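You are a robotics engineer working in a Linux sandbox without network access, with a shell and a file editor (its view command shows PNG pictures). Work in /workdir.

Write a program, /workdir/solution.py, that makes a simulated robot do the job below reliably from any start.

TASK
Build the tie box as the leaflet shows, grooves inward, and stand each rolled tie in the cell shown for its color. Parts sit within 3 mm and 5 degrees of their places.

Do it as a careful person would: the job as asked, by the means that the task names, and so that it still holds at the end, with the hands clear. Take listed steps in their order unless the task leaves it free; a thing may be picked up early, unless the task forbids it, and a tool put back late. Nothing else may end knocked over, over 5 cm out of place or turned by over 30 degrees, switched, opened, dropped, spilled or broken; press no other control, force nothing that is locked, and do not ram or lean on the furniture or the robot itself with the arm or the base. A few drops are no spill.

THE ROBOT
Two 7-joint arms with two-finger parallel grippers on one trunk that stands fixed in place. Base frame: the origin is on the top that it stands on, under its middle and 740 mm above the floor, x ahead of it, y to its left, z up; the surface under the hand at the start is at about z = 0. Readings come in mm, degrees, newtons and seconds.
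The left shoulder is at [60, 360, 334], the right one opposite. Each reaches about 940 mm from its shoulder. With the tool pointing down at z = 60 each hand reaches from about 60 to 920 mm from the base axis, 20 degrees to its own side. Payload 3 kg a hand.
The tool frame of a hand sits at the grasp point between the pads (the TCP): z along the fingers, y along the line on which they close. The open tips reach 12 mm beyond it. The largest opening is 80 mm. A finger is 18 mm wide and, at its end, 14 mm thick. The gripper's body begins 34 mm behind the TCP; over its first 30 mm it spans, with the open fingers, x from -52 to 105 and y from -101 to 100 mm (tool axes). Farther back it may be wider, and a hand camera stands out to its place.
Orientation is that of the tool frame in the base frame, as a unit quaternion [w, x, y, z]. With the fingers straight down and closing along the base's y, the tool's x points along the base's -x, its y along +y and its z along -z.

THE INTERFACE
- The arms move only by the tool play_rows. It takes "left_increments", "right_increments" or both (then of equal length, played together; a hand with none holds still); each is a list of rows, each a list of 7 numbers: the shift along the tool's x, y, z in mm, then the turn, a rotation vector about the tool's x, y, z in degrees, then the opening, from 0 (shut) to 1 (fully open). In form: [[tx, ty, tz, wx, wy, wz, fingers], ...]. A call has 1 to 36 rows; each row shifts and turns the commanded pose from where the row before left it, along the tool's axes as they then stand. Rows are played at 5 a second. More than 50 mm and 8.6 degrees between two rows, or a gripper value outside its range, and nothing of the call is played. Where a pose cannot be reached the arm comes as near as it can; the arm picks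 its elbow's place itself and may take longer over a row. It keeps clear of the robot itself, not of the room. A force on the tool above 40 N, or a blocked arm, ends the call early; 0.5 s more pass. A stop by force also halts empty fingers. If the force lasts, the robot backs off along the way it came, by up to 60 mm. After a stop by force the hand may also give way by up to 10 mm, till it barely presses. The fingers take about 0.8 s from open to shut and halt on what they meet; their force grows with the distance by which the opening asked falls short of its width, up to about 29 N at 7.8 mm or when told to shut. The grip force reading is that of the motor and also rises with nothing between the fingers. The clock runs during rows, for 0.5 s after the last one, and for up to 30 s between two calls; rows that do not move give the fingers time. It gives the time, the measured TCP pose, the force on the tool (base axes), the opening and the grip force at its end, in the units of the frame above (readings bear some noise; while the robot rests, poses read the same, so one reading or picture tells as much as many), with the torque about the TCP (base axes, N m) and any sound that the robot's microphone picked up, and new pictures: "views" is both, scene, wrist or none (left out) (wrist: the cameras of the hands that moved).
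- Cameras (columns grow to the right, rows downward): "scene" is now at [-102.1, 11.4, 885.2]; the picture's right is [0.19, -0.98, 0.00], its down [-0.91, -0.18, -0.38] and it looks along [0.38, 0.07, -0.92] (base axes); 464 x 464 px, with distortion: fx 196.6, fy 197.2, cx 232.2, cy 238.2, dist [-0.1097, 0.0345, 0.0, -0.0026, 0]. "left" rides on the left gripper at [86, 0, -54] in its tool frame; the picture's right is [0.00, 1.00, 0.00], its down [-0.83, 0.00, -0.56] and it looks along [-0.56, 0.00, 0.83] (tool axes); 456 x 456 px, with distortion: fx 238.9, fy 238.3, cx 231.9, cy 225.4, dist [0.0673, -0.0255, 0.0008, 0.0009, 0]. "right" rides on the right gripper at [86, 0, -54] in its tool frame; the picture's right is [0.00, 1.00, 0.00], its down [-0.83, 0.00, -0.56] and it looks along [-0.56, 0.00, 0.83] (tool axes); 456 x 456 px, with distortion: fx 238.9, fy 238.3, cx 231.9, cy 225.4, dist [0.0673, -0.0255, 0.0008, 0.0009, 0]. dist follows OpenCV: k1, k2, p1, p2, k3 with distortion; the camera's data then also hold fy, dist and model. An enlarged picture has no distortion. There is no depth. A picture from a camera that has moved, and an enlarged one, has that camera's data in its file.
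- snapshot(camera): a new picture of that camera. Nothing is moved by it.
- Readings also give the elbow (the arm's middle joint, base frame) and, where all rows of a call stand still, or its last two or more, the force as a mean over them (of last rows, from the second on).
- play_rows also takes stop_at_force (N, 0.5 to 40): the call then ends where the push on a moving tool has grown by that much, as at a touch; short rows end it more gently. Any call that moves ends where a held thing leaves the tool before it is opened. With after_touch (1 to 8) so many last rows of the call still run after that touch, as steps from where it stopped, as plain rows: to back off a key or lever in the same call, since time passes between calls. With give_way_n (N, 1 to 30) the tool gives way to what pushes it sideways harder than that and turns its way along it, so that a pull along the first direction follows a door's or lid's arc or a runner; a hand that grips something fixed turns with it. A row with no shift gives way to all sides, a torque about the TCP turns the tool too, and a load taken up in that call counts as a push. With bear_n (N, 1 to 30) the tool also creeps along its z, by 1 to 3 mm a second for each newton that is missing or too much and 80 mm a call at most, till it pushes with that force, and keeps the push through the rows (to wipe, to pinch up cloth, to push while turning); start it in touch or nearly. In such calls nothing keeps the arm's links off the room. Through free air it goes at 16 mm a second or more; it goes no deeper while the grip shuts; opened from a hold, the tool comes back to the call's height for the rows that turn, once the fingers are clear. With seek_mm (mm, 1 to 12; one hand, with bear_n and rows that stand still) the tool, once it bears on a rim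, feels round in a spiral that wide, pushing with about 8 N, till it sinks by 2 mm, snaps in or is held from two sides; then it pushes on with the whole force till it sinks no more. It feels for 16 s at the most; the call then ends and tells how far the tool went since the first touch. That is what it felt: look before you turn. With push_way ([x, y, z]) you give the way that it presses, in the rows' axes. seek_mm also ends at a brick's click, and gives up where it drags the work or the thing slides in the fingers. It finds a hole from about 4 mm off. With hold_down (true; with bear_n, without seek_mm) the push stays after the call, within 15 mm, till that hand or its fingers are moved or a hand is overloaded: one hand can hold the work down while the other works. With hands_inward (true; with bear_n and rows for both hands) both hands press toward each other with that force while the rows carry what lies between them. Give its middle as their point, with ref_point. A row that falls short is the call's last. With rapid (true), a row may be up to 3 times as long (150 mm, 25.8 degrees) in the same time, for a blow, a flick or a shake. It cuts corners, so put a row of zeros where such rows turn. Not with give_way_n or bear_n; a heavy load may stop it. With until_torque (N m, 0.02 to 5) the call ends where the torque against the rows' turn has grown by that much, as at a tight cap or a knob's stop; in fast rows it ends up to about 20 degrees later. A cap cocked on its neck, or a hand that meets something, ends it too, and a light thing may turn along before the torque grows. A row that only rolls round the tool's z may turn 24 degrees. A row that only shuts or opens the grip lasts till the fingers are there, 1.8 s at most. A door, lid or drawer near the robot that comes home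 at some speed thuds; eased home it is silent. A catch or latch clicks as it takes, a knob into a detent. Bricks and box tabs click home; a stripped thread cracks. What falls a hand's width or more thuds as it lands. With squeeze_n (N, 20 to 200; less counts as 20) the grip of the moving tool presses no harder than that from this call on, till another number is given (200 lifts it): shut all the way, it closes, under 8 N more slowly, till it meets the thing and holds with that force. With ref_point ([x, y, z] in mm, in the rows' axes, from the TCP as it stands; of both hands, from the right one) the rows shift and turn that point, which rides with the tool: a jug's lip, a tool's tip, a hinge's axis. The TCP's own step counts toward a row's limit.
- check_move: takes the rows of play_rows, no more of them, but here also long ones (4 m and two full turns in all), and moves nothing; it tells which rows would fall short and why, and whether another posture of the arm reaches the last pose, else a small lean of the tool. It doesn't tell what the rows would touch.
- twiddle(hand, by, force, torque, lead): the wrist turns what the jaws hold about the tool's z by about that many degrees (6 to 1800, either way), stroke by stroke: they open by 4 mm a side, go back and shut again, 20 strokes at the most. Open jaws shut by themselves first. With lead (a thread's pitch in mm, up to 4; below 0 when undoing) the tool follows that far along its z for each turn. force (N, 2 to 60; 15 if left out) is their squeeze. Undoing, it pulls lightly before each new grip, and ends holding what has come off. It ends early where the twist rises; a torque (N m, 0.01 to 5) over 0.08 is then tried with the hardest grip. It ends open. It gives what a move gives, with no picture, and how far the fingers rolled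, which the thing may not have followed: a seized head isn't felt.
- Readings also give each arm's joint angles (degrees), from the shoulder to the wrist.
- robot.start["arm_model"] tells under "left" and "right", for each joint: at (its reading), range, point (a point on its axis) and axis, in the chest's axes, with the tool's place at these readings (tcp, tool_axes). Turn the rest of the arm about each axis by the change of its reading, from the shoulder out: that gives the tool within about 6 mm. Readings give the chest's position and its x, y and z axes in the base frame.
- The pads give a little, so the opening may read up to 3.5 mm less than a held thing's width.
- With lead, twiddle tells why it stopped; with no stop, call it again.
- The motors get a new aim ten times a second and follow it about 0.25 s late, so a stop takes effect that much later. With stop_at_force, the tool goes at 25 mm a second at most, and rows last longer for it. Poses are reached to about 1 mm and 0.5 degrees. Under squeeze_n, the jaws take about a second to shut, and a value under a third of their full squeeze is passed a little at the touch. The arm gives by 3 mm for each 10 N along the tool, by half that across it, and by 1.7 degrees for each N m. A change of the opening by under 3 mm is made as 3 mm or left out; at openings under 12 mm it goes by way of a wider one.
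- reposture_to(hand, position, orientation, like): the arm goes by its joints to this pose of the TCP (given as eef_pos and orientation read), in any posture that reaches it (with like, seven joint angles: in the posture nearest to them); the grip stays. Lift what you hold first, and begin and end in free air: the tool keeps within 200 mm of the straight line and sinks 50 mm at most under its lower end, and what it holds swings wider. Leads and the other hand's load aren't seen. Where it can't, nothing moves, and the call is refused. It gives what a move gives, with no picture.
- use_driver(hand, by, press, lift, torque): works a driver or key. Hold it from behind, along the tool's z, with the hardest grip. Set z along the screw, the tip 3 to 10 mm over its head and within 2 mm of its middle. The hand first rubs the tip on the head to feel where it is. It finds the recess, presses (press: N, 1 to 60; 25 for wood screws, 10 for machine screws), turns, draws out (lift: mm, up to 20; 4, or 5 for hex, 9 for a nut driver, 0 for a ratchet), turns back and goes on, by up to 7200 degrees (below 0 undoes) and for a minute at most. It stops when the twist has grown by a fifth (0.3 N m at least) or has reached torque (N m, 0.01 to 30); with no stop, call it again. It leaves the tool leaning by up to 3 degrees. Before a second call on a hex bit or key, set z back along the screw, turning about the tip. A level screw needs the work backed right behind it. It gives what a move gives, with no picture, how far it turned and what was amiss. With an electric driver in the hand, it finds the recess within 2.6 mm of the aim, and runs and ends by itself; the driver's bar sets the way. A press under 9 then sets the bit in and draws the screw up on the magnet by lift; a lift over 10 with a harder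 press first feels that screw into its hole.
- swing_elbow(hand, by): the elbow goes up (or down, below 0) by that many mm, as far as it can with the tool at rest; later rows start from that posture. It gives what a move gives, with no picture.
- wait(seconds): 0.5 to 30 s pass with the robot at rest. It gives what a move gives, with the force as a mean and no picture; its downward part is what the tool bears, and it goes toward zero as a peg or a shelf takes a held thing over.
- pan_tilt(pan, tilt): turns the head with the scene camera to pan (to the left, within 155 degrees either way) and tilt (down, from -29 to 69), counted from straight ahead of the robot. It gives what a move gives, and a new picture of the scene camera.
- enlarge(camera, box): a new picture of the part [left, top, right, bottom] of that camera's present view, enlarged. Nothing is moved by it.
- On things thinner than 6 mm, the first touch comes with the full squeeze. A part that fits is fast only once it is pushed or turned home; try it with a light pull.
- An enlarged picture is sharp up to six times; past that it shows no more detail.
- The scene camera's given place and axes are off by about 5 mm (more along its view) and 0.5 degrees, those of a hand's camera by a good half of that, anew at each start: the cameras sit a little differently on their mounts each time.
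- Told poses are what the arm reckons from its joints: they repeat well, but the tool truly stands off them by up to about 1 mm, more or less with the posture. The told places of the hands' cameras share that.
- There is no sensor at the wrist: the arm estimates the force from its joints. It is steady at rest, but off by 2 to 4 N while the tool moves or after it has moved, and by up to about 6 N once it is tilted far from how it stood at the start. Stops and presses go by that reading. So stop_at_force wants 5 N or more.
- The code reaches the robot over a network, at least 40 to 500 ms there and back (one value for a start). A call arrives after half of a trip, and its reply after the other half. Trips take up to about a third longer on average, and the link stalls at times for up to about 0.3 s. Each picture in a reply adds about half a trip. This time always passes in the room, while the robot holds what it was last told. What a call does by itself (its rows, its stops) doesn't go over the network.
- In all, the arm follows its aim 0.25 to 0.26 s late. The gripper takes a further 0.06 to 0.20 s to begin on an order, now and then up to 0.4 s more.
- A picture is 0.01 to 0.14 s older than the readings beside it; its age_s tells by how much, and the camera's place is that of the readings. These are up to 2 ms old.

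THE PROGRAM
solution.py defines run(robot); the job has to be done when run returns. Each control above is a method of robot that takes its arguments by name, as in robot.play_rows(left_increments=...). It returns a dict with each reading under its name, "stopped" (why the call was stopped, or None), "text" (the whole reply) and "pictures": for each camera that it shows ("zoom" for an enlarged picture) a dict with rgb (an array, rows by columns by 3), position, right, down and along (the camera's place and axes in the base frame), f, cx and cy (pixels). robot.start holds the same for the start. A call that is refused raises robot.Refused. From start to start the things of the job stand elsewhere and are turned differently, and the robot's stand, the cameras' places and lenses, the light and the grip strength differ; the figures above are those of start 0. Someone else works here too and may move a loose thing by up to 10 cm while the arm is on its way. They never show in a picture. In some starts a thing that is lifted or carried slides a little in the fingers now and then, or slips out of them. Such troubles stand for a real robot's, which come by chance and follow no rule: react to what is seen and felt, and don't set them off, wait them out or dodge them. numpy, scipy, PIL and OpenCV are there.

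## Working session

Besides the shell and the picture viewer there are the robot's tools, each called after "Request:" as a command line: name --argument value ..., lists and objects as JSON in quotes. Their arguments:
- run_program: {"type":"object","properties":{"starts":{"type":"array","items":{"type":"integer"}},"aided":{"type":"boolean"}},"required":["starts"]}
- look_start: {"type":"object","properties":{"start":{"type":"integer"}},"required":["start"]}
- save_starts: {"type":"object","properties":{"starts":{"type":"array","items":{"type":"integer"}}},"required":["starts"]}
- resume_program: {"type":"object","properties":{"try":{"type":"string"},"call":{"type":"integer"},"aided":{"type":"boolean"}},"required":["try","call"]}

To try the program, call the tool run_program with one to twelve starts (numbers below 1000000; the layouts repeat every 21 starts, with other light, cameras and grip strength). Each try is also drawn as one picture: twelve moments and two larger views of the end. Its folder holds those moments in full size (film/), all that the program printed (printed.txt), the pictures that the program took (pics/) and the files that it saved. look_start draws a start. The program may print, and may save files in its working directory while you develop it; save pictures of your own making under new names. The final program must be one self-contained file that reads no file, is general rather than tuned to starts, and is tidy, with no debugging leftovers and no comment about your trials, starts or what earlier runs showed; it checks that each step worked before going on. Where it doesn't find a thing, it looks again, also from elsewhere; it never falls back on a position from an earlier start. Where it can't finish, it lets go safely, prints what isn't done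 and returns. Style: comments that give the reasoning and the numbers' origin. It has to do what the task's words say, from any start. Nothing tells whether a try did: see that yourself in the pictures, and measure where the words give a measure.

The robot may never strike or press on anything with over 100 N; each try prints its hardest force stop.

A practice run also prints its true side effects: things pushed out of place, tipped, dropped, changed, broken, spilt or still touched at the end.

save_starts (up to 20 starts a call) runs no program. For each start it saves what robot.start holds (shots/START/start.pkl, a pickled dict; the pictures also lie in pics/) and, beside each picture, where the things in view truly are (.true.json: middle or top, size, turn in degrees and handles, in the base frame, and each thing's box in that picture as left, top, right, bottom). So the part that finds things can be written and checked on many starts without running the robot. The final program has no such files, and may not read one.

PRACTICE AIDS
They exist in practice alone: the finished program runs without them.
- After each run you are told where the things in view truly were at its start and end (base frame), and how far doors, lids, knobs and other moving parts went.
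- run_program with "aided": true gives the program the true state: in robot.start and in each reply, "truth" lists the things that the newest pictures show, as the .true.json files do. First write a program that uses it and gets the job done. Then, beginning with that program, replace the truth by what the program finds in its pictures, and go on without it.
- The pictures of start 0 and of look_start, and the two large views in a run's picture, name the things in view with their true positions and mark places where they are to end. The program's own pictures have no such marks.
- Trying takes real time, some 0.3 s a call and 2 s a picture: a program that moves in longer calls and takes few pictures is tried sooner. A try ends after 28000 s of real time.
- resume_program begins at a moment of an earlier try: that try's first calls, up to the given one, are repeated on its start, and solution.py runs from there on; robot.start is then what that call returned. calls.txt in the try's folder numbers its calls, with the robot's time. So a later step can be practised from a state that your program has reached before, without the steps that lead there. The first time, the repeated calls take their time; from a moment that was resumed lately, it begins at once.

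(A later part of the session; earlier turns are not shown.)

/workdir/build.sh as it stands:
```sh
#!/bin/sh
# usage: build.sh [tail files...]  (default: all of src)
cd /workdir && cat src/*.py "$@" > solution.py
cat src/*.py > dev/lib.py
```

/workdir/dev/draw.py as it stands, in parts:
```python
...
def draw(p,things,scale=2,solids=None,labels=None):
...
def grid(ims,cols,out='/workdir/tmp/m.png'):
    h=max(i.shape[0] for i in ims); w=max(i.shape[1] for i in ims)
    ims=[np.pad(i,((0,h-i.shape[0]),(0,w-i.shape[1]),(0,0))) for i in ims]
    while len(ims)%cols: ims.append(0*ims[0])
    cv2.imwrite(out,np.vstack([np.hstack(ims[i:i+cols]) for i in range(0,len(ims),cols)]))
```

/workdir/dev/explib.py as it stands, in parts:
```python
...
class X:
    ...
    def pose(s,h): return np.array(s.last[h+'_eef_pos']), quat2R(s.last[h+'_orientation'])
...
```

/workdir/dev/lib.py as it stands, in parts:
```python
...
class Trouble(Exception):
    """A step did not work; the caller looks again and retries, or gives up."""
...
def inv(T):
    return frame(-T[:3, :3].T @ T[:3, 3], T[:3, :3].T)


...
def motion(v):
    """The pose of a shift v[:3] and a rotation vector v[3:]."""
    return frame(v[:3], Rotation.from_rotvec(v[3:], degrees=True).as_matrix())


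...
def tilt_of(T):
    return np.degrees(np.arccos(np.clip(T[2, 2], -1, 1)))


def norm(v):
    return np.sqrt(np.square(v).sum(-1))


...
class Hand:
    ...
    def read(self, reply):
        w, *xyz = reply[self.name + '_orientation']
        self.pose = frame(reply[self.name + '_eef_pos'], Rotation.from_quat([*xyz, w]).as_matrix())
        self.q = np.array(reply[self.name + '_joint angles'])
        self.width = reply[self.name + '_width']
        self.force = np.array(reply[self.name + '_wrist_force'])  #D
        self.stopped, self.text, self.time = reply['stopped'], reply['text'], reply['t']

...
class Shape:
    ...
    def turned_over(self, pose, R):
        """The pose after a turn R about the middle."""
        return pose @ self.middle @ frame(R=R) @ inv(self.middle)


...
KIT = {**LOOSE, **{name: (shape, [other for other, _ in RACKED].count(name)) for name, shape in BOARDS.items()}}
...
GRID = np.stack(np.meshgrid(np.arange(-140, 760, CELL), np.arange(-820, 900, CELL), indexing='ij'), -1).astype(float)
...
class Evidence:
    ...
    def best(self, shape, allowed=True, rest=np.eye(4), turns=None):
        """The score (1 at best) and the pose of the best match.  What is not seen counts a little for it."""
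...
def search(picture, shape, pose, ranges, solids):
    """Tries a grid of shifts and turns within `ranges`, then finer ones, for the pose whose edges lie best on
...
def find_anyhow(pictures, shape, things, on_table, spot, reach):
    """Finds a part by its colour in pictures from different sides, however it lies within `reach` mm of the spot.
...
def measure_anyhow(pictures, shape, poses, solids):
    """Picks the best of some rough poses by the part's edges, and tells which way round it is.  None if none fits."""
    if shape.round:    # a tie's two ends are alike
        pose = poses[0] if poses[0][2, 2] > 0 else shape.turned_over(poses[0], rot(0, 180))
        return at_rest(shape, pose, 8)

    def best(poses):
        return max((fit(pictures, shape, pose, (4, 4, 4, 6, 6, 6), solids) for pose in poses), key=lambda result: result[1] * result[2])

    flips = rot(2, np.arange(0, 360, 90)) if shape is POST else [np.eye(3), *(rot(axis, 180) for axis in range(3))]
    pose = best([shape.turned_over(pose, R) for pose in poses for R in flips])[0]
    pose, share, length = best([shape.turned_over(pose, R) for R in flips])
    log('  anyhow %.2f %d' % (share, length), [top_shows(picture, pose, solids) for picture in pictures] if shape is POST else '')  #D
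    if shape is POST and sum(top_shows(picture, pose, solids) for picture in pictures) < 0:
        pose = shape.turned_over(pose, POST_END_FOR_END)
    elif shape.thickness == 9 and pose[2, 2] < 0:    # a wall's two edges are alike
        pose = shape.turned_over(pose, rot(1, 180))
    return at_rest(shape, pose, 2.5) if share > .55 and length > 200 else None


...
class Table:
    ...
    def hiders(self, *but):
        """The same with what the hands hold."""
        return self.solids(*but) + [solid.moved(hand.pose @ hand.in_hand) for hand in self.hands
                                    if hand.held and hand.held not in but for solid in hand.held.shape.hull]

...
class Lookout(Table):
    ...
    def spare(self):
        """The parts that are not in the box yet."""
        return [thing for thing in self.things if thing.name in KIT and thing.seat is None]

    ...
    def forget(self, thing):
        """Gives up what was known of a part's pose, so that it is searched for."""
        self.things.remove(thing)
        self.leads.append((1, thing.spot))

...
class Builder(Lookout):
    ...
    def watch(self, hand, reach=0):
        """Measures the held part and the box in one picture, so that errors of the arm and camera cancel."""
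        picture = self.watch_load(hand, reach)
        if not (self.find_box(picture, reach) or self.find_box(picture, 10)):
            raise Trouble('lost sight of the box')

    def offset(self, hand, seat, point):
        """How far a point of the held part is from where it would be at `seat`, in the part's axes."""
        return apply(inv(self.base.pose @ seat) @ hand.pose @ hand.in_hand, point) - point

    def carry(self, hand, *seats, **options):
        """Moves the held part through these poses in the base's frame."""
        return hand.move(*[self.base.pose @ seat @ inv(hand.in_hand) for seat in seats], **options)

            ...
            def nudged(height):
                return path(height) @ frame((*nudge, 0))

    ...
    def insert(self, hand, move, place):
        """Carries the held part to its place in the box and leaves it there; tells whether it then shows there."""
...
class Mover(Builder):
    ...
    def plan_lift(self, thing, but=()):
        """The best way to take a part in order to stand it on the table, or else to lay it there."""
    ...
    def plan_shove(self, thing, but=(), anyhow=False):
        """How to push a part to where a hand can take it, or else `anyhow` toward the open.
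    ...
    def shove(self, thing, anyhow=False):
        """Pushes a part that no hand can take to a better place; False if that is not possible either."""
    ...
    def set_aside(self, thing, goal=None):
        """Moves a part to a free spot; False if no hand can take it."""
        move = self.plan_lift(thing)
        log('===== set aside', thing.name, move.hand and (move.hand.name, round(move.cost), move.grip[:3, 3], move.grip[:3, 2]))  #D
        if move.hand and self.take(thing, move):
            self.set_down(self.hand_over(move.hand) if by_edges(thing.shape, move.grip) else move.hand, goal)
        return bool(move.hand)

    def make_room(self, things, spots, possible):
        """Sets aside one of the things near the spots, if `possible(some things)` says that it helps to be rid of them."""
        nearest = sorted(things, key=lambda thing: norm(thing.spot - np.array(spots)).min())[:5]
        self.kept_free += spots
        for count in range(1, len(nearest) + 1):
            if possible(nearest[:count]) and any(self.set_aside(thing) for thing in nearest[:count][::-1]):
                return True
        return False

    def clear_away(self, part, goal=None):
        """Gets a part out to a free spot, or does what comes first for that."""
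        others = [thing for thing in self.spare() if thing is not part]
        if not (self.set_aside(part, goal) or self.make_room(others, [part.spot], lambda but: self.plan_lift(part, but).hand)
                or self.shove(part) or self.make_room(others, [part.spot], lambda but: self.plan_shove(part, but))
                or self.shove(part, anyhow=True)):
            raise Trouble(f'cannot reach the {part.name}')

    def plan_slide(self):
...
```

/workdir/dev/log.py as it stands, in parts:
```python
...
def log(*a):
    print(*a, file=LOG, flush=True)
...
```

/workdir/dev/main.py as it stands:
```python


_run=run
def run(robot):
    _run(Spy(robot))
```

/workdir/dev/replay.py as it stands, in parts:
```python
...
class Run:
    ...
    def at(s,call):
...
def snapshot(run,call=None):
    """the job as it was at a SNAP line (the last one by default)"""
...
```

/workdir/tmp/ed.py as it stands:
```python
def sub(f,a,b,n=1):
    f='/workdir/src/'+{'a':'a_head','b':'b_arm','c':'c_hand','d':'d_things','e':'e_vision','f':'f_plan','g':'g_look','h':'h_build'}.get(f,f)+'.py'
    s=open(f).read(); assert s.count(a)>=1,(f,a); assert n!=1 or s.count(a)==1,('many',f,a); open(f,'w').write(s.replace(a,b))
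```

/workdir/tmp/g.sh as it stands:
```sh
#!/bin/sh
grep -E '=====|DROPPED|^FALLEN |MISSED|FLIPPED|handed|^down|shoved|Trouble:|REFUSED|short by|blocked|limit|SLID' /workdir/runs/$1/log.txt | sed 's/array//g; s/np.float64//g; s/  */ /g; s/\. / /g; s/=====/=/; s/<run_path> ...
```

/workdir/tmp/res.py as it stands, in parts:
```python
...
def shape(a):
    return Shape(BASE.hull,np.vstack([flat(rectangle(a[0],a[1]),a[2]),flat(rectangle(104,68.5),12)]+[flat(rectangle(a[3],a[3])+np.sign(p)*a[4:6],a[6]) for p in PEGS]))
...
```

```bash
cd /workdir && grep -n 'FALLEN long wall' -B22 -A3 runs/045_start98/log.txt | grep -E 'pic|FALLEN|anyhow|SNAP' | cut -c1-150; grep -E '^rack' runs/045_start98/log.txt | cut -c1-80; cat > tmp/s98.py <<'E'
import sys; sys.path.insert(0,'/workdir/dev')
from replay import *
import re
L=open('/workdir/runs/045_start98/log.txt').read().split('FALLEN long wall')
calls=[int(x) for x in re.findall(r'#(\d+) pic',L[0])[-3:]]
snap=int(re.search(r'SNAP (\d+) advance',L[1])[1]); print(calls,snap)
j=snapshot('045_start98',snap)
r=Run('045_start98')
grid([draw(r.at(c)[2],[t for t in j.things if t.name=='long wall'],1.1) for c in calls]+[draw(r.at(c)[2],[],1.1) for c in calls],3)
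E
python tmp/s98.py
```

```text
330-SNAP 249 free_hands
335-#256 pic left [58, 0, 403, 345]
337-#259 pic left [29, 0, 351, 322]
338-FALLEN? long wall [280.25 624.54] 0.19 [278.99 620.57] tilt 169
340-#262 pic left [63, 0, 382, 319]
342-#265 pic left [85, 35, 358, 308]
344-#268 pic left [107, 29, 405, 327]
345-  anyhow 0.61 1928 
346:FALLEN long wall 0.19 (array([280.49, 621.87,  33.  ]), array([0.  , 0.26, 0.97]), np.float64(-2.9773686203821406))
349-#272 pic left [71, 0, 413, 342]
rack 0.9626517273576097 [ 2.99  4.18 -0.    0.   -0.    1.06]
rack 0.9577836411609498 [ 0.16 -2.93 -0.   -0.   -0.   -0.15]
rack 0.8053753475440223 [-1.77  0.38  0.   -0.   -0.   -0.04]
rack 0.8411037107516651 [ 0.45  0.49  0.   -0.    0.   -0.02]
rack 0.8981612446958982 [0.08 0.93 0.   0.   0.   0.15]
rack 0.976063829787234 [-0.44  0.35  0.   -0.   -0.    0.08]
rack 0.9775280898876404 [-0.21  1.01  0.    0.   -0.   -0.05]
[262, 265, 268] 272
```

View /workdir/tmp/m.png

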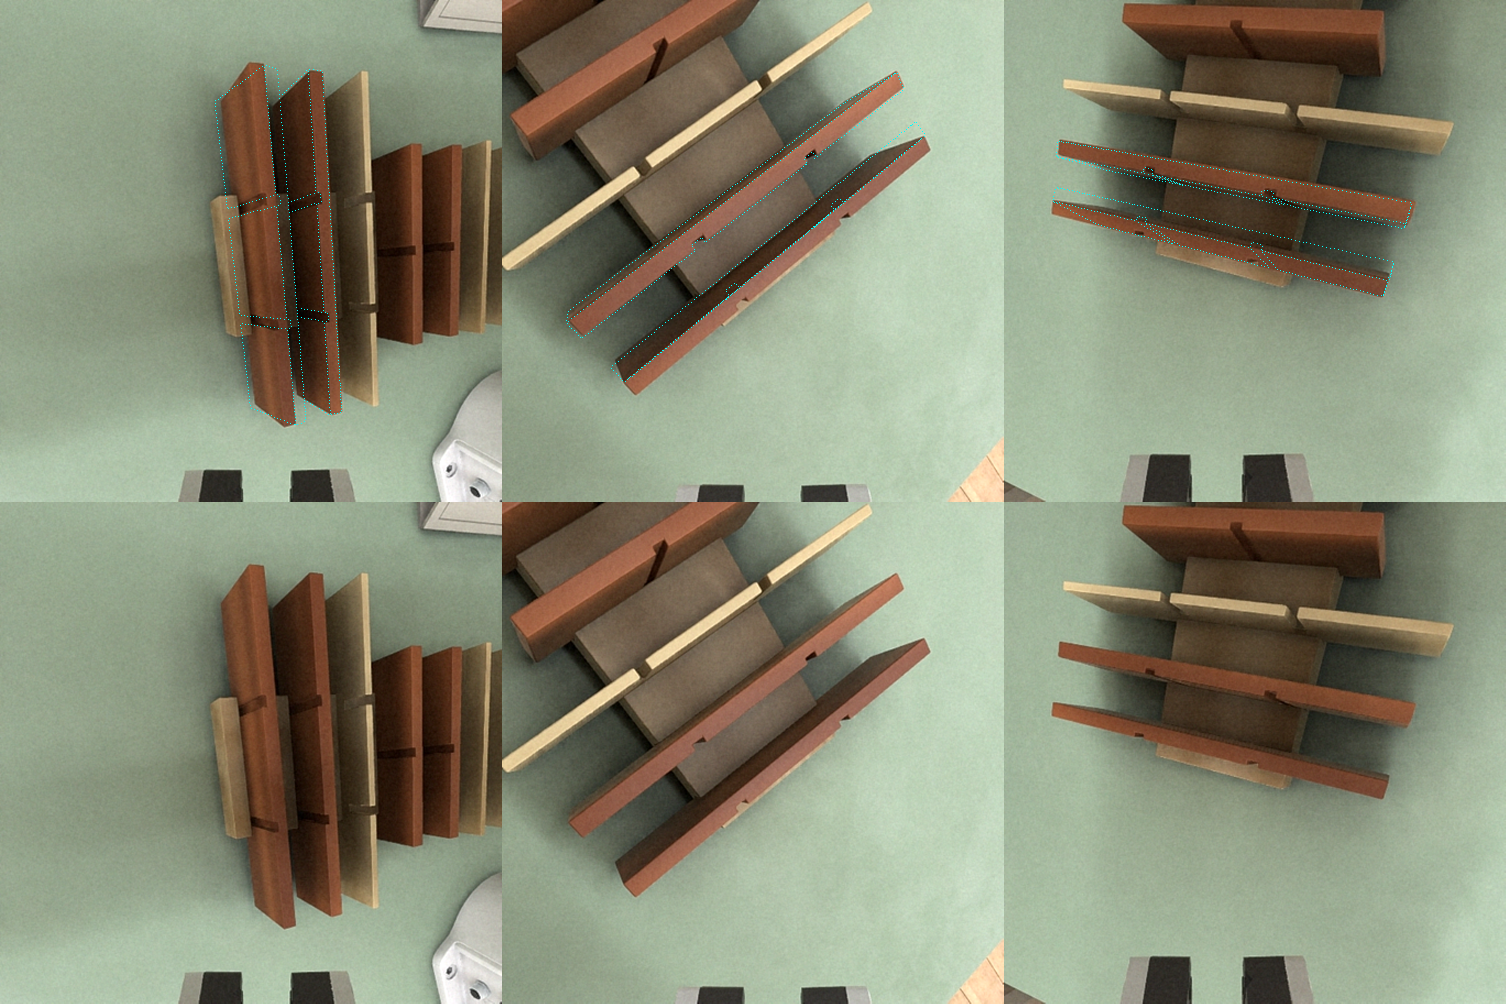

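```bash
cd /workdir && ls dev tmp/*.py | tr '\n' ' '; grep -h '  anyhow' runs/03[3-9]*/log.txt runs/04*/log.txt | awk '{printf "%s/%s ", $2,$3}'; cat > tmp/fall2.py <<'E'
# replays every close look at a fallen board or post
import sys,re,time; sys.path.insert(0,'/workdir/dev')
from replay import *
import lib
out=[]
builtins.log=lib.log=lambda *a: out.append(a[0]) if 'anyhow' in str(a[0]) else None
cases=[]
for f in sorted(sum([glob.glob(f'/workdir/runs/{p}*/log.txt') for p in sys.argv[1:]],[])):
    run=f.split('/')[-2]; pics=[]; r=None; old=''
    for l in open(f):
        m=re.match(r'#(\d+) pic',l)
        if m: pics.append(int(m[1]))
        if l.startswith('FALLEN?'): spot=np.array(re.findall(r'\[([^\]]*)\]',l)[1].split(),float)
        if l.startswith('  anyhow'): old=l.split()[1:3]
        if l.startswith('FALLEN ') and ' tie' not in l:
            try:
                r=r or Run(run); name=' '.join(l.split()[1:3]); shape=KIT[name][0]
                j=r.at(pics[-1])[0]; P=[r.at(c)[2] for c in pics[-5:]]
            except Exception as e: print(run,'skip',repr(e)); continue
            score,poses=find_anyhow(P[2:]+P[:2],shape,j.things,np.ones(GRID.shape[:2],bool),spot,50)
            t=time.time(); out.clear(); pose=measure_anyhow(P[2:],shape,poses,j.hiders())
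            print(run,name,'%.2f'%score,old,'->',out[-1].split()[1:],pose is not None and ((pose@shape.middle)[:3,3].round(1),round(tilt_of(pose))),'%.0fs'%(time.time()-t),flush=True)
E
```

```text
tmp/a.py tmp/body.py tmp/body2.py tmp/body3.py tmp/body4.py tmp/cal.py tmp/chk.py tmp/col.py tmp/creep.py tmp/cross.py tmp/det.py tmp/dot.py tmp/e1.py tmp/e2.py tmp/e3.py tmp/e4.py tmp/e5.py tmp/e6.py tmp/e7.py tmp/e8.py tmp/ed.py tmp/ends.py tmp/ends2.py tmp/ends3.py tmp/f1.py tmp/f2.py tmp/f3.py tmp/f4.py tmp/f5.py tmp/f6.py tmp/f7.py tmp/feas.py tmp/feas2.py tmp/fin.py tmp/final_solution.py tmp/flip.py tmp/gaps.py tmp/k.py tmp/lay.py tmp/leaf.py tmp/list.py tmp/load.py tmp/low.py tmp/low2.py tmp/lowstat.py tmp/lowstat2.py tmp/m.py tmp/m1.py tmp/mast2.py tmp/mont.py tmp/mos.py tmp/pics.py tmp/piv.py tmp/probe.py tmp/res.py tmp/res2.py tmp/res3.py tmp/routes.py tmp/routes2.py tmp/s35.py tmp/s41.py tmp/s41b.py tmp/s41c.py tmp/s98.py tmp/slide.py tmp/sol_043.py tmp/steady.py tmp/stub.py tmp/t.py tmp/t1.py tmp/t2.py tmp/t20.py tmp/t21.py tmp/t26.py tmp/t3.py tmp/t4.py tmp/t5.py tmp/t6.py tmp/t7.py tmp/t73.py tmp/t8.py tmp/tmpl.py tmp/u1.py tmp/u10.py tmp/u11.py tmp/u12.py tmp/u2.py tmp/u3.py tmp/u4.py tmp/u5.py tmp/u6.py tmp/u7.py tmp/u8.py tmp/u9.py tmp/v.py tmp/vv.py tmp/z.py  dev: draw.py drill.py drop.py dry.py exp1.py exp2.py exp3.py exp4.py exp5.py exp_creep.py exp_torque.py explib.py kin0.py layouts.pkl lib.py log.py main.py mkresume.py replay.py resume.py truth.py util.py 0.83/1616 0.95/4524 0.89/2808 0.52/1300 0.89/2512 0.98/3004 0.95/2340 0.92/2276 0.95/2404 0.89/2264 0.65/3956 0.90/4036 0.96/2408 0.98/2332 0.16/384 0.96/2328 0.94/2336 0.95/2340 0.95/2320 1.00/3020 0.86/4096 0.94/3948 0.98/2868 0.89/3168 0.78/2616 0.94/4136 0.85/3916 0.87/4140 0.98/2248 0.83/2572 0.57/1680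 0.57/1600 0.52/1536 0.68/1936 0.91/2908 0.46/648 0.91/2976 0.97/3084 0.95/2916 0.99/2340 0.95/2504 0.21/688 0.78/1948 0.61/1928 0.82/2408 0.88/2576 
```

```bash
cd /workdir/tmp && cat > e3.py <<'E'
from ed import sub
sub('e','''    pose = best([shape.turned_over(pose, R) for pose in poses for R in flips])[0]
''','''    pose = best([shape.turned_over(pose, R) for pose in poses for R in flips])[0]
    # A fit may have caught on an edge beside the right one, so it is shaken by some millimetres.
    levers = np.r_[1, 1, 1, np.radians(np.sqrt((shape.half ** 2).sum() - shape.half ** 2))]
    for shakes in np.random.default_rng(0).normal(0, 3, (4, 12, 6)) / levers:
        pose = best([pose] + [pose @ shape.middle @ motion(shake) @ inv(shape.middle) for shake in shakes])[0]
''')
sub('i_job','''        nearest = sorted(things, key=lambda thing: norm(thing.spot - np.array(spots)).min())[:5]
        self.kept_free += spots
        for count in range(1, len(nearest) + 1):
            if possible(nearest[:count]) and any(self.set_aside(thing) for thing in nearest[:count][::-1]):
                return True
        return False
''','''        self.kept_free, gone = self.kept_free + spots, []
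        for thing in sorted(things, key=lambda thing: norm(thing.spot - np.array(spots)).min())[:5]:
            others = [other for other in things if other is not thing]
            if not possible(gone + [thing]):
                gone.append(thing)
            elif self.set_aside(thing) or self.make_room(others, [thing.spot], lambda but: self.plan_lift(thing, but).hand):
                return True
        return False
''')
sub('i_job','''        others = [thing for thing in self.spare() if thing is not part]
        if not (self.set_aside(part, goal) or self.make_room(others, [part.spot], lambda but: self.plan_lift(part, but).hand)
                or self.shove(part) or self.make_room(others, [part.spot], lambda but: self.plan_shove(part, but))
                or self.shove(part, anyhow=True)):
            raise Trouble(f'cannot reach the {part.name}')
''','''        if self.set_aside(part, goal):
            return
        others = [thing for thing in self.spare() if thing is not part]
        helped = (self.make_room(others, [part.spot], lambda but: self.plan_lift(part, but).hand) or self.shove(part)
                  or self.make_room(others, [part.spot], lambda but: self.plan_shove(part, but)) or self.shove(part, anyhow=True))
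        if part in self.things and 6 < tilt_of(part.pose) % 90 < 84:    # what it leaned on may be gone, or it was measured wrongly
            self.forget(part)
        if not helped:
            raise Trouble(f'cannot reach the {part.name}')
''')
E
python e3.py; cd ..; ./build.sh dev/log.py dev/main.py; export OMP_NUM_THREADS=1; (timeout 560 python tmp/fall2.py 045 044 > tmp/o1.txt 2>&1 & timeout 560 python tmp/fall2.py 043 042 041 > tmp/o2.txt 2>&1; wait); cat tmp/o1.txt tmp/o2.txt | sed "s/'//g; s/array//g; s/  */ /g"
```

```text
044_start84 corner post 0.71 [0.94, 4136] -> [0.94, 4136] (([ 527.5, -212.4, 12. ]), 90) 3s
044_start84 corner post 0.78 [0.85, 3916] -> [0.85, 3916] (([148.1, 29.3, 12. ]), 90) 4s
044_start84 corner post 0.94 [0.87, 4140] -> [0.87, 4140] (([ 454.9, -340.3, 12. ]), 90) 3s
044_start85 cross divider 0.26 [0.98, 2248] -> [0.98, 2248] (([275.3, 354.1, 30.6]), 0) 3s
044_start86 corner post 0.82 [0.83, 2572] -> [0.83, 2564] (([353.2, 16.2, 12. ]), 90) 3s
044_start87 cross divider 0.91 [0.57, 1680] -> [0.57, 1676] (([346.6, 476.3, 24.9]), 59) 2s
044_start87 cross divider 0.91 [0.57, 1600] -> [0.92, 2904] (([348.1, 474.2, 28.7]), 47) 2s
044_start87 cross divider 0.91 [0.52, 1536] -> [0.91, 2944] (([348.2, 474.1, 29.1]), 47) 3s
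044_start87 cross divider 0.84 [0.68, 1936] -> [0.93, 2896] (([348.1, 474.1, 28.9]), 46) 2s
044_start87 cross divider 0.75 [0.91, 2908] -> [0.67, 2184] (([342.9, 471.5, 29.8]), 46) 3s
044_start94 short wall 0.27 [0.46, 648] -> [0.90, 3044] (([406.8, 475. , 26.3]), 90) 3s
044_start94 short wall 0.41 [0.91, 2976] -> [0.92, 3004] (([407. , 475. , 26.1]), 89) 2s
044_start95 long wall 0.15 [0.97, 3084] -> [0.97, 3084] (([314.3, 592.9, 32.5]), 0) 3s
045_start105 long wall 0.21 [0.95, 2916] -> [0.94, 2892] (([276.6, 537.4, 33.1]), 0) 3s
045_start105 cross divider 0.34 [0.99, 2340] -> [0.99, 2344] (([344.5, 373. , 31.1]), 4) 2s
045_start106 corner post 0.86 [0.95, 2504] -> [0.95, 2504] (([ 255., -111., 12.]), 90) 2s
045_start97 cross divider 0.22 [0.21, 688] -> [0.57, 1004] (([298.3, 391.6, 6.7]), 78) 2s
045_start97 cross divider 0.22 [0.78, 1948] -> [0.77, 1892] (([244.7, 332.1, 32.9]), 4) 2s
045_start98 long wall 0.19 [0.61, 1928] -> [0.91, 2648] (([281.1, 623.9, 32.7]), 0) 2s
045_start98 short wall 0.35 [0.82, 2408] -> [0.83, 2424] (([514.6, 555.5, 25. ]), 0) 2s
045_start98 short wall 0.37 [0.88, 2576] -> [0.89, 2592] (([518.7, 564.8, 25. ]), 0) 2s
041_start20 corner post 0.39 [0.65, 3956] -> [0.66, 3960] (([325.2, 178.9, 30. ]), 90) 3s
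041_start20 corner post 0.97 [0.90, 4036] -> [0.90, 4040] (([ 520.1, -179.1, 12. ]), 90) 3s
041_start20 cross divider 0.20 [0.96, 2408] -> [0.96, 2408] (([104. , 508.9, 31.5]), 4) 3s
041_start20 cross divider 0.25 [0.98, 2332] -> [0.98, 2332] (([ 88.6, 474.8, 30. ]), 0) 3s
041_start20 cross divider 0.16 [0.16, 384] -> [0.21, 512] False 3s
041_start20 cross divider 0.18 [0.96, 2328] -> [0.96, 2328] (([104.1, 508.5, 29.8]), 4) 2s
041_start20 cross divider 0.21 [0.94, 2336] -> [0.94, 2332] (([102.9, 506. , 29.6]), 0) 3s
041_start20 cross divider 0.18 [0.95, 2340] -> [0.95, 2340] (([103.1, 504.5, 30.8]), 5) 2s
041_start20 cross divider 0.21 [0.95, 2320] -> [0.95, 2320] (([101.9, 501. , 29.7]), 0) 2s
041_start73 corner post 0.83 [1.00, 3020] -> [1.00, 3020] (([121.1, 224.2, 12. ]), 90) 2s
043_start77 corner post 0.85 [0.86, 4096] -> [0.86, 4100] (([ 463.6, -116.3, 12. ]), 90) 3s
043_start79 corner post 0.91 [0.94, 3948] -> [0.94, 3948] (([ 188.6, -203.3, 12. ]), 90) 3s
043_start81 long divider 0.27 [0.98, 2868] -> [0.98, 2868] (([285.3, 537.7, 31.4]), 0) 3s
043_start81 long divider 0.84 [0.89, 3168] -> [0.89, 3168] (([290.7, 551. , 24.1]), 90) 3s
043_start83 cross divider 1.22 [0.78, 2616] -> [0.78, 2612] (([340.8, 598.2, 2.5]), 90) 3s
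```

```bash
cd /workdir/tmp && cat > e4.py <<'E'
from ed import sub
sub('e','''normal(0, 3, (4, 12, 6))''','''normal(0, 4, (10, 12, 6))''')
sub('e','''if share > .55 and length > 200''','''if share > .6 and length > 200''')
E
python e4.py; cd ..; ./build.sh dev/log.py dev/main.py; export OMP_NUM_THREADS=1; (timeout 560 python tmp/fall2.py 044_start87 044_start94 > tmp/o1.txt 2>&1 & timeout 560 python tmp/fall2.py 045_start9 > tmp/o2.txt 2>&1; wait); cat tmp/o1.txt tmp/o2.txt | sed "s/'//g; s/array//g; s/  */ /g"; tmp/g.sh 045_start97 130 | grep -v '^down' | sed -n '/= long wall/,/= green tie/p'
```

```text
044_start87 cross divider 0.91 [0.57, 1680] -> [0.70, 2148] (([347.3, 475.4, 27.5]), 53) 5s
044_start87 cross divider 0.91 [0.57, 1600] -> [0.92, 2904] (([348.1, 474.2, 28.7]), 47) 5s
044_start87 cross divider 0.91 [0.52, 1536] -> [0.66, 2208] (([342.7, 471.2, 30.2]), 47) 5s
044_start87 cross divider 0.84 [0.68, 1936] -> [0.93, 2896] (([348.1, 474.1, 28.9]), 46) 5s
044_start87 cross divider 0.75 [0.91, 2908] -> [0.91, 2908] (([348.3, 474.3, 28.7]), 46) 5s
044_start94 short wall 0.27 [0.46, 648] -> [0.90, 3044] (([406.8, 475. , 26.3]), 90) 5s
044_start94 short wall 0.41 [0.91, 2976] -> [0.92, 3008] (([407. , 475. , 26.1]), 89) 5s
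045_start97 cross divider 0.22 [0.21, 688] -> [0.38, 1288] False 4s
045_start97 cross divider 0.22 [0.78, 1948] -> [0.77, 1892] (([244.7, 332.1, 32.9]), 4) 5s
045_start98 long wall 0.19 [0.61, 1928] -> [0.91, 2648] (([281.1, 623.9, 32.7]), 0) 5s
045_start98 short wall 0.35 [0.82, 2408] -> [0.83, 2432] (([514.6, 555.7, 25. ]), 0) 5s
045_start98 short wall 0.37 [0.88, 2576] -> [0.89, 2592] (([518.7, 564.8, 25. ]), 0) 5s
= long wall left 82 lean 10 [30 0 40.] [ 0 73.] [ -19 6 -16 152 -149 -20 -86.] [ 37 -5 0 160 -15 32 -41.]
 load 0.96 488 [ -1.73 -1.01 -1.97 -0.06 -23.88 0.07] -0.2 SLID
Trouble: the long wall has turned in the fingers
= set down long wall left [520 480.] 150.0 tilt 0
= long wall left 8 lean 0 [16 0 40.] [ 0 73.] [-15 11 -1 145 0 24 -47.] [ 43 -6 -5 163 -1 23 -53.]
Trouble: the long wall has turned in the fingers
= set down long wall left [ 320 -200.] 59.99999999999999 tilt 0
= long wall left 8 lean 0 [16 0 40.] [ 0 73.] [ 63 29 1 114 -1 37 -56.] [ 43 -6 -6 163 -1 23 -53.]
= long wall left 52 lean 30 [-16 0 40.] [ 0 -73.] [ 5 -4 -28 161 -31 49 -20.] [ 69 -9 -5 163 -17 55 -14.]
#390 t561 rows l 4 [202.5 134.9 122.7] F [-0.3 -0.1 0.6] T [ 0.17 -0.01 0.09] w 9.0 left joints allow a turn about the tool's z of
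Trouble: the left arm was stopped: stopped in row 3 (left hand): the force on the tool passed its limit at 41 N (the readings are 
= set down long wall left [500 540.] -59.99999999999999 tilt 0
= long wall left 48 lean 30 [-16 0 40.] [ 0 -73.] [-19 16 2 135 -44 45 -41.] [ 69 -9 -4 163 -17 55 -14.]
= short wall left 93 lean 0 [19.5 0 40 ] [108.5 0 ] [ -78 12 78 156 150 -24 -176.] [ 38 1 19 153 -1 25 55.]
#494 reposture_to REFUSED it found no way there; nothing moved [-19.68 13.25 54.04 144.33 80.69 -4.25 -62.95]
= short wall right 87 lean 10 [19.5 0 40 ] [-108.5 0 ] [ 45 61 40 71 -28 59 106.] [ 71 28 1 113 -17 38 -92.]
= long divider left 72 lean 30 [-20.5 0 36 ] [0 0.] [ -3 -10 -10 170 -26 48 -14.] [ 55 -3 -2 157 -23 53 -20.]
= cross divider right 52 lean 0 [-27 0 36.] [35.5 0 ] [ 54 42 23 95 -21 47 -71.] [ 61 13 0 136 -0 30 -116.]
= cross divider right 56 lean 0 [-27 0 36.] [-35.5 0 ] [ 36 61 51 82 -50 62 -59.] [ 65 21 0 123 -0 35 -113.]
FALLEN cross divider 0.21 False
FALLEN cross divider 0.22 (([246.38, 331.51, 32.85]), ([0 , 0.08, 1 ]), (-23.7571823486309))
= cross divider right 53 lean 0 [-27 0 36.] [-35.5 0 ] [ 56 44 20 93 -21 43 -71.] [ 65 21 0 123 -0 35 -113.]
= adjust corner post right [ 0.34 -0.33 -0 0 0 -3.31]
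= adjust corner post left [ 0.03 -0.62 -0 0.01 0 6.7 ]
= adjust long divider right [-2.04 0.16 0 -0 -0 -0.67]
= green tie right 29 lean 30 [ 0 0 69.] [-71 35.5] [ 87 18 -2 127 23 61 25.] [63 37 -1 86 10 86 16.]
```

```bash
cd /workdir && f(){ sed 's/[a-z]* joints allow[^]]*]//; s/ T \[[^]]*\]//; s/  */ /g' | grep -vE ' pic |SNAP' | cut -c1-150; }; n=$(grep -n 'turned in the fingers' runs/045_start97/log.txt | grep Trouble: | cut -d: -f1); for k in $n; do sed -n "$((k-34)),$((k-7))p" runs/045_start97/log.txt | f; echo ------; done; grep -n '^#390' -B22 runs/045_start97/log.txt | f
```

```text
 load 0.63 316 [ 0.04 -0.4 -0.01 -0.02 -0.46 0.07] -0.2 
 box 0.96 1924 [ 0.12 0.29 0.26 -0.01 0.01 -0.02] z 0.43 tilt 0.18
PECK long wall [-102. -0. -0.] (0, 0) [ 0.03 -0.03 2.28] [-0.84 -0.3 -3.02] IN [-0.5 -0.1 2. ]
#224 t333 rows l 4 [347. 145.5 118.7] F [ 0.8 -1.3 1.3] w 9.0 
 hover [-0.69 0.36 0.65]
#225 t334 rows l 4 [347.6 145.8 117.7] F [-0.3 -0.3 2.3] w 9.0 
 hover [-0.4 -0.68 -0.35]
#226 t336 rows l 4 [347.2 145.9 118. ] F [ 0.1 -0.6 0.1] w 9.0 
 load 0.68 340 [ 0.06 -0.39 -0. -0.02 -1.49 0.06] -0.2 
 box 0.96 1948 [-0.12 -0.41 -0.1 0. -0. -0.01] z 0.33 tilt 0.18
 hover [-0.95 -0.22 -0.73]
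#228 t338 rows l 4 [346.8 146.3 117.8] F [-0.2 -1.5 0.1] w 9.0 
 hover [-0.1 0.37 -0.34]
#229 t340 rows l 4 [347. 146.1 118.3] F [-0.5 -0.8 0.3] w 9.0 
 load 0.60 300 [ 0.02 -0.34 0.01 -0.01 -1.48 0.01] -0.2 
 box 0.96 1912 [-0.02 0.13 0.05 0.01 -0.01 0.01] z 0.38 tilt 0.17
#231 t341 rows l 1 [347.4 147.7 112.9] F [-0.1 -0.7 0.1] w 9.0 
 load 0.68 324 [ 0. -0.55 -0.05 -0.02 -4.46 0.09] -0.2 
 box 0.95 1620 [ 0.04 0.11 -0.32 0.01 0.01 -0.01] z 0.06 tilt 0.17
PECK long wall [102. 0. 0.] (0, 0) [-0.11 -0.14 3.13] [-2.3 -0.22 -8.49] IN [-0.1 -0.7 0.1]
#233 t344 rows l 10 [347.6 149.1 78.3] F [-0.3 -1.2 0.7] w 9.0 STOP
LOWER 20.5 [-0.3 -1.2 0.7] True
 load 0.45 216 [ -0.01 -0.9 0.02 -0.03 -10. 0.07] -0.2 
 load 0.96 488 [ -1.73 -1.01 -1.97 -0.06 -23.88 0.07] -0.2 SLID
------
 box 0.95 2172 [-0.13 0.22 -0.15 0. 0.01 -0.01] z 0.26 tilt 0.14
 hover [-0.78 0.45 1.76]
#291 t422 rows l 4 [347.1 134.8 127. ] F [ 0.8 -0.9 3.2] w 9.0 
 hover [0.47 0.25 0.67]
#292 t424 rows l 4 [347.4 133.8 127.1] F [-0.2 0. 2.9] w 9.0 
 hover [-0.23 -1.07 -0.04]
#293 t426 rows l 4 [347. 134.1 126.3] F [-0.5 -1.3 1.5] w 9.0 
 hover [ 0.12 -0.66 -1.19]
#294 t427 rows l 4 [346.7 134.2 126.3] F [-0.5 -0.5 0.3] w 9.0 
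 hover [ 0.32 -0.07 -1.5 ]
#295 t429 rows l 4 [347.1 134.5 126.5] F [ 0.3 -1. -0.1] w 9.0 
 load 0.71 516 [ 0. -1.07 -0. -0.02 -12.82 0.04] -1.6 
 box 0.95 2128 [-0.1 0.16 0.12 0.01 0. 0.02] z 0.38 tilt 0.14
 hover [-0.69 0.1 2.21]
#297 t431 rows l 4 [347.1 133.9 127.5] F [-0.3 1.3 1.9] w 9.0 
 hover [-0.5 0.55 1.03]
#298 t432 rows l 4 [346.7 134.2 127.1] F [0.1 0.6 1.9] w 9.0 
 hover [-0.17 0.58 0.4 ]
#299 t434 rows l 4 [347.2 134.4 127. ] F [-0.9 0.2 2.4] w 9.0 
 load 0.71 520 [ 0. -1.06 -0.01 -0.02 -13.19 0.07] -1.6 
 box 0.94 2040 [ 0.03 -0.02 -0.22 -0.01 -0. 0.01] z 0.17 tilt 0.14
 hover [-0.2 0.1 1.22]
#301 t436 rows l 4 [347.2 134.8 126.8] F [-0.5 -0.3 2. ] w 9.0 
 hover [ 0.45 -0.54 0.26]
#302 t437 rows l 1 [347.2 134.7 118.8] F [ 0.5 -0.3 3.1] w 9.0 
------
599- box 0.88 1516 [0.2 0.18 0.2 0.01 0.02 0. ] z -0.14 tilt 0.04
600- hover [ 2.01 -0.18 -3.55]
601-#380 t546 rows l 4 [202.3 136.6 119.6] F [-1.4 -0.4 7.7] w 9.0 
602- hover [ 1.92 0.53 -0.04]
603-#381 t548 rows l 4 [202.4 136.7 119.4] F [ 0.8 0.4 11. ] w 9.0 
604- hover [ 1.77 0.73 -0.13]
605-#382 t550 rows l 4 [203. 136.4 119.6] F [-0.5 0.8 15. ] w 9.0 
606- hover [2.04 0.82 0.08]
607-#383 t551 rows l 4 [202.3 136.5 119.7] F [-1.1 1.5 17.1] w 9.0 
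608- hover [1.91 0.17 0.29]
609-#384 t553 rows l 4 [202.4 136.5 119.6] F [-0.6 1.6 20.1] w 9.0 
610- hover [1.9 0.45 0.19]
611-#385 t554 rows l 4 [202.8 136.7 119.6] F [-3. -0.5 22. ] w 9.0 
612- hover [1.75 0.76 0.07]
613-#386 t556 rows l 4 [203. 136.7 119.4] F [-3.1 2.4 27.3] w 9.0 
614- hover [ 1.75 1.16 -0.13]
615-#387 t557 rows l 4 [202.1 136.4 119.4] F [-1.4 1.2 30.4] w 9.0 
616- hover [ 2.02 -0.05 -0. ]
617-#388 t559 rows l 4 [202.6 136.5 119.4] F [-2.5 0.4 32. ] w 9.0 
618- hover [1.85 0.38 0.1 ]
619-#389 t560 rows l 4 [203. 136.7 119.2] F [-3.4 2.5 35.8] w 9.0 
620- hover [ 1.83 1.32 -0.48]
621:#390 t561 rows l 4 [202.5 134.9 122.7] F [-0.3 -0.1 0.6] w 9.0 stopped in row 3 (left hand): the force on the tool passed its limit at 41 N (the r
```

```bash
cd /workdir && grep -E 'PECK long wall|===== long wall' runs/045_start97/log.txt | sed 's/  */ /g' | cut -c1-140; cat > tmp/peck.py <<'E'
import glob,re,collections,numpy as np
R=[]
for f in sorted(glob.glob('runs/03[2-9]_*/log.txt')+glob.glob('runs/04*/log.txt')):
    cur=[];stage=0
    def flush(ok):
        for c in cur: R.append(c+[ok])
        cur.clear()
    for l in open(f):
        if l.startswith('====='): flush(False); stage=0
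        elif l.startswith('PECK'):
            v=[np.array(x.split(),float) for x in re.findall(r'\[([^\]]*)\]',l)]
            name=' '.join(l.split()[1:3]); cur.append([f.split('/')[1],name,stage,v[-2][2],v[-1][2],' IN ' in l]); stage+=' IN ' in l
        elif l.startswith('LOWER') and cur: flush(float(l.split()[1])<3)
bins=np.arange(-9,2.1,.5)
print('bins',bins)
for kind,sel in (('post',lambda r:'post' in r[1]),('far',lambda r:'post' not in r[1] and r[2]==0),('near',lambda r:r[2]==1)):
    print(kind,np.histogram([r[3] for r in R if sel(r)],bins)[0])
for r in R:
    if r[5] and (r[3]>-3.9 or not r[6] or r[4]>7): print(r[0],r[1],r[2],r[3],'Fz',r[4],'ok' if r[6] else 'BAD')
E
python tmp/peck.py
```

```text
===== long wall left 82 lean 10 [30. 0. 40.] [ 0. 73.] [ -19. 6. -16. 152. -149. -20. -86.] [ 37. -5. 0. 160. -15. 32. -41.]
PECK long wall [-102. -0. -0.] (0, 0) [ 0.03 -0.03 2.28] [-0.84 -0.3 -3.02] IN [-0.5 -0.1 2. ]
PECK long wall [102. 0. 0.] (0, 0) [-0.11 -0.14 3.13] [-2.3 -0.22 -8.49] IN [-0.1 -0.7 0.1]
===== long wall left 8 lean 0 [16. 0. 40.] [ 0. 73.] [-15. 11. -1. 145. 0. 24. -47.] [ 43. -6. -5. 163. -1. 23. -53.]
PECK long wall [-102. -0. -0.] (0, 0) [0.34 0.01 2.71] [-2.78 -0.43 3.35] BLOCKED [-0.1 0.8 3.3]
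PECK long wall [-102. -0. -0.] (0, 0) [-0.16 0.06 3.29] [-2.5 0.12 4.29] BLOCKED [-0.1 0.3 1.5]
===== long wall left 8 lean 0 [16. 0. 40.] [ 0. 73.] [ 63. 29. 1. 114. -1. 37. -56.] [ 43. -6. -6. 163. -1. 23. -53.]
PECK long wall [-102. -0. -0.] (0, 0) [-0.15 -0.02 2.44] [-0.77 -0.46 -3.93] IN [ 1. -0.3 0.5]
PECK long wall [102. 0. 0.] (0, 0) [-0.16 -0.21 2.25] [ 0.37 0.03 -5.59] IN [-0.2 -1.5 -0.3]
===== long wall left 52 lean 30 [-16. 0. 40.] [ 0. -73.] [ 5. -4. -28. 161. -31. 49. -20.] [ 69. -9. -5. 163. -17. 55. -14.]
PECK long wall [102. 0. 0.] (0, 0) [-0.45 0.19 2.71] [ 0.63 -0.66 -4.11] IN [ 0.5 -0.7 0.9]
===== long wall left 48 lean 30 [-16. 0. 40.] [ 0. -73.] [-19. 16. 2. 135. -44. 45. -41.] [ 69. -9. -4. 163. -17. 55. -14.]
PECK long wall [102. 0. 0.] (0, 0) [-0.4 0.46 1.72] [ 1.74 -0.24 -1.72] BLOCKED [ 0.4 -0.6 2.7]
PECK long wall [102. 0. 0.] (0, 0) [-0.24 0.08 2.5 ] [ 1. -0.01 1.71] BLOCKED [-0.7 -1.6 0.5]
PECK long wall [102. 0. 0.] (0, 0.5) [-0.36 0.68 2.72] [-0.02 0.67 -5.34] IN [ 0.2 -0.5 -1.1]
PECK long wall [-102. -0. -0.] (0, 0) [0.19 0.21 2.08] [-0.63 -0.01 -4.83] IN [-0.1 -0.6 0. ]
bins [-9.  -8.5 -8.  -7.5 -7.  -6.5 -6.  -5.5 -5.  -4.5 -4.  -3.5 -3.  -2.5
 -2.  -1.5 -1.  -0.5  0.   0.5  1.   1.5  2. ]
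post [  0   0   0   0   0  16 104  97  21   0   0   0   0   1   1   0   1   3
   2   4   2   0]
far [  0   0   2   6   9  48 143 129  59   8   4   3   0   1   2   0   0   0
   1   0   0   1]
near [  0   2   1   9  17  39 130 124  59  21   3   3   3   0   1   0   1   0
   0   0   0   0]
033_start56 long wall 1 -3.76 Fz 0.0 ok
033_start61 cross divider 1 -3.15 Fz 0.1 ok
034_start45 long wall 0 -7.58 Fz 0.2 BAD
034_start45 long wall 1 -4.26 Fz 0.5 BAD
034_start47 long divider 0 -5.86 Fz 1.2 BAD
034_start47 long divider 1 -5.46 Fz -0.1 BAD
034_start54 long wall 0 -4.87 Fz 0.7 BAD
034_start54 long wall 1 -5.34 Fz -0.5 BAD
035_start45 cross divider 0 -6.04 Fz 0.1 BAD
035_start45 cross divider 1 -5.69 Fz -0.9 BAD
038_start45 short wall 0 -5.06 Fz 1.3 BAD
038_start45 short wall 1 -5.91 Fz -0.5 BAD
042_start20 short wall 0 -6.06 Fz 0.8 BAD
042_start20 short wall 1 -7.23 Fz 0.1 BAD
043_start62 short wall 0 -3.73 Fz -1.6 ok
043_start75 long wall 0 -3.44 Fz -0.7 ok
043_start76 cross divider 0 -6.58 Fz 0.0 BAD
043_start76 cross divider 1 -2.95 Fz 0.6 BAD
043_start82 long wall 1 -3.3 Fz 0.4 ok
044_start84 cross divider 0 -5.33 Fz 0.0 BAD
044_start84 cross divider 1 -7.43 Fz 0.1 BAD
044_start87 cross divider 0 -5.52 Fz -0.5 BAD
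044_start87 cross divider 1 -5.04 Fz -1.7 BAD
044_start91 short wall 1 -3.87 Fz -0.9 ok
044_start94 cross divider 0 -7.28 Fz 0.4 BAD
044_start94 cross divider 1 -5.11 Fz 0.9 BAD
045_start102 long wall 0 -6.56 Fz -0.7 BAD
045_start102 long wall 1 -2.96 Fz 1.5 BAD
045_start104 short wall 0 -3.37 Fz -0.7 ok
045_start104 short wall 1 -3.11 Fz 0.0 ok
045_start105 cross divider 0 -6.2 Fz 0.6 BAD
045_start105 cross divider 1 -8.04 Fz 0.6 BAD
045_start105 cross divider 0 -6.19 Fz -0.7 BAD
045_start105 cross divider 1 -6.84 Fz 0.6 BAD
045_start97 long wall 0 -3.02 Fz 2.0 BAD
045_start97 long wall 1 -8.49 Fz 0.1 BAD
045_start97 long wall 0 -4.11 Fz 0.9 BAD
```

```bash
cd /workdir/tmp && cat > e5.py <<'E'
from ed import sub
sub('h','''            self.carry(hand, nudged(-5.5), stop_at_force=8)
            self.watch(hand)
            after = self.offset(hand, path(0), point)  #D
            log('PECK', hand.held.name, np.array(point), nudge, before, after, 'IN' if after[2] < -2.8 else 'BLOCKED', hand.force)  #D
            if self.offset(hand, path(0), point)[2] < -2.8:
                return
''','''            for aim, enough in (5.5, 4.2), (8, 5.4):    # the second push settles a doubtful case
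                self.carry(hand, nudged(-aim), stop_at_force=8)
                self.watch(hand)
                depth = -self.offset(hand, path(0), point)[2]
                log('PECK', hand.held.name, np.array(point), nudge, before, self.offset(hand, path(0), point), 'IN' if depth > enough else 'BLOCKED' if depth < 2.5 else 'DOUBT', hand.force)  #D
                if depth > enough:
                    return
                if depth < 2.5:
                    break
''')
sub('h','''            log('  hover', self.offset(hand, path(2.5), point))  #D
''','''            log('  hover', self.offset(hand, path(2.5), point))  #D
            if hand.force[2] > 12:    # twice the reading's error
                raise Trouble(f'the {hand.held.name} rests on something')
''')
sub('c','''_wrist_force'])  #D''','''_wrist_force'])''')
E
python e5.py; cd ..; ./build.sh dev/log.py dev/main.py; sed -n 1,200p dev/dry.py | cut -c1-200 | head -70
```

```text
"""Offline dry run of the planning with perfect sight: python dev/dry.py DROP_P SEED layouts.."""
import sys,time,pickle,builtins,traceback; sys.path.insert(0,'/workdir/dev')
OUT=[]
builtins.log=lambda *a: OUT.append(' '.join(map(str,a)))
builtins.traceback=traceback
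from util import *; from truth import *; import lib; from lib import *
lib.print=lambda *a: OUT.append(' '.join(map(str,a)))
L=pickle.load(open('/workdir/dev/layouts.pkl','rb'))
class Rb:
    class Refused(Exception): pass
    start=start(0)
def hmove(self,*poses,step=20,**o):
    line,at=[],self.pose
    for g in poses:
        v=difference(at,g); n=int(max(norm(v[:3])/25,norm(v[3:])/8))+1; line+=[at@motion(v*i/n) for i in range(1,n+1)]; at=g
    path=self.arm.follow(self.q,line); self.posture=None
    if not np.isfinite(path).all() or self.arm.slack(path).min()<0:
        path=[self.q]
        for T in line:
            q=self.arm.postures(T,1); q=q[np.argsort(norm(q-path[-1]))][:1]
            if not len(q) or np.abs(q[0]-path[-1]).max()>35:
                self.q=path[-1]; self.pose=self.aim=self.arm.tool(self.q)
                self.arm.refused=np.vstack([self.arm.refused,self.q]); raise Trouble('cannot go there (dry)')
            path.append(q[0])
    self.q=path[-1]; self.pose=self.aim=poses[-1]; return True
def hgrip(self,o): self.opening=float(np.clip(o,13,80)) if o else 0; self.width=self.opening
def hrep(self,q,depth=0):
    j=self.job; a=self.q; self.q=np.array(q); self.pose=self.aim=self.arm.tool(self.q); self.posture=None; j.travelled+=np.abs(a-q).max()
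    if self.held and self.doomed:
        self.doomed-=1
        if not self.doomed:
            self.q=a+(q-a)*j.rnd.random(); self.pose=self.aim=self.arm.tool(self.q); j.drop(self); raise Trouble('left the tool')
_hold=Hand.hold
def hhold(self,thing,pose,span):
    _hold(self,thing,pose,span); self.width=span; r=self.job.rnd; self.doomed=int(r.choice([1,1,1,2,2,3])) if r.random()<self.job.p else 0
Hand.move,Hand.grip,Hand.reposture,Hand.hold=hmove,hgrip,hrep,hhold
Hand.bear_down=lambda s,p,**o:s.move(p); Hand.settle=lambda s:None; Hand.trim=lambda s,x:None
lib.fit=lambda pics,shape,pose,*a,**k:(pose,1,1000)
class Dry(Job):
    def __init__(s,n,p=0,seed=0):
        super().__init__(Rb()); s.p,s.rnd,s.lost,s.travelled=p,np.random.default_rng(1000*seed+n),[],0
        for h in s.hands: h.job,h.doomed,h.q=s,0,h.rest; h.pose=h.aim=h.arm.tool(h.q); h.posture=h.rest
        for name,T in L[n]['things']:
            if seed: T=frame((*s.rnd.normal(0,1.5,2),0))@T
            if name=='can' and T[0,3]<500: continue
            t=Thing({'post':'corner post','can':'spray can'}.get(name,name+' tie'*(name in TIES)),dict(leaflet=LEAFLET,can=CAN,base=BASE,rack=RACK,post=POST,**TIES)[name],T); s.things.append(t)
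            if name in('leaflet','base','rack'): setattr(s,name,t)
            if name=='rack': s.rack_home=T; s.things+=[Thing(m,BOARDS[m],T@U) for m,U in RACKED]
        back,right=L[n]['back']-10,L[n]['right']
        s.on_table=((GRID>(back-810,right))&(GRID<(back,right+1400))).all(-1); s.bare=s.on_table
        s.room=[block((back,2000),(-2000,2000),(-100,1500)),block((-900,2000),(-2000,right-170),(-100,1500))]+OUT_OF_BOUNDS
        s.steps+=[(c+' tie',[T]) for c,T in zip(('green','purple','white','red','blue','yellow'),CELLS)]
        if seed:
            t=s.loose()[s.rnd.integers(len(s.loose()))]; s.things.remove(t); t.pose=s.scatter(t.shape,t.spot,np.eye(3),60,5); s.things.append(t)
    def scatter(s,shape,spot,R,spread,margin=0,yaw=None):
        inner=lattice(*[np.linspace(1-h,h-1,int(h/4)+2) for h in shape.half]); inner=apply(shape.middle,inner); inner=inner[shape.hull[0].distance(inner)<0]
        solids=s.solids()+MAST+s.hands[0].arm.foot()+s.hands[1].arm.foot()+s.room+[block((-220,220),(0,300),(0,100)).moved(s.leaflet.pose)]
        for k in range(3000):
            T=upright(*(spot+s.rnd.normal(0,spread+k/20,2)),0,s.rnd.uniform(0,360) if yaw is None else yaw+s.rnd.normal(0,15+k/30))@shape.resting(R); P=apply(T,inner)
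            if min(x.distance(P).min() for x in solids)>margin and look_up(s.on_table.astype(float),P).min()>.5: return T
    def drop(s,h):
        t=h.held; h.width=0; at=h.pose@h.in_hand; r=s.rnd.random(); ly=lying(t.shape)
        R=np.eye(3) if r<(.5 if t.shape.round else .25) else ly[s.rnd.integers(len(ly))]
        t.pose=s.scatter(t.shape,(at@t.shape.middle)[:2,3],R,15 if t.shape.long else 25,yaw=yaw_of(at) if t.shape.long else None); s.lost.append(t)
        log('LANDS',t.name,t.spot,'tilt %.0f yaw %.0f'%(tilt_of(t.pose),yaw_of(t.pose)))
    def shoot(s,*a): pass
    def take_stock(s,*a): pass
    confirm=look_at_rack=find_rack=find_load=find_box=review=lambda s,*a:True
    def inspect(s): s.go_and_see(apply(s.base.pose,ring(PEGS,(FLOOR,72))),270,[s.base]+s.seated())
    def tidy(s): s.inspect()
```

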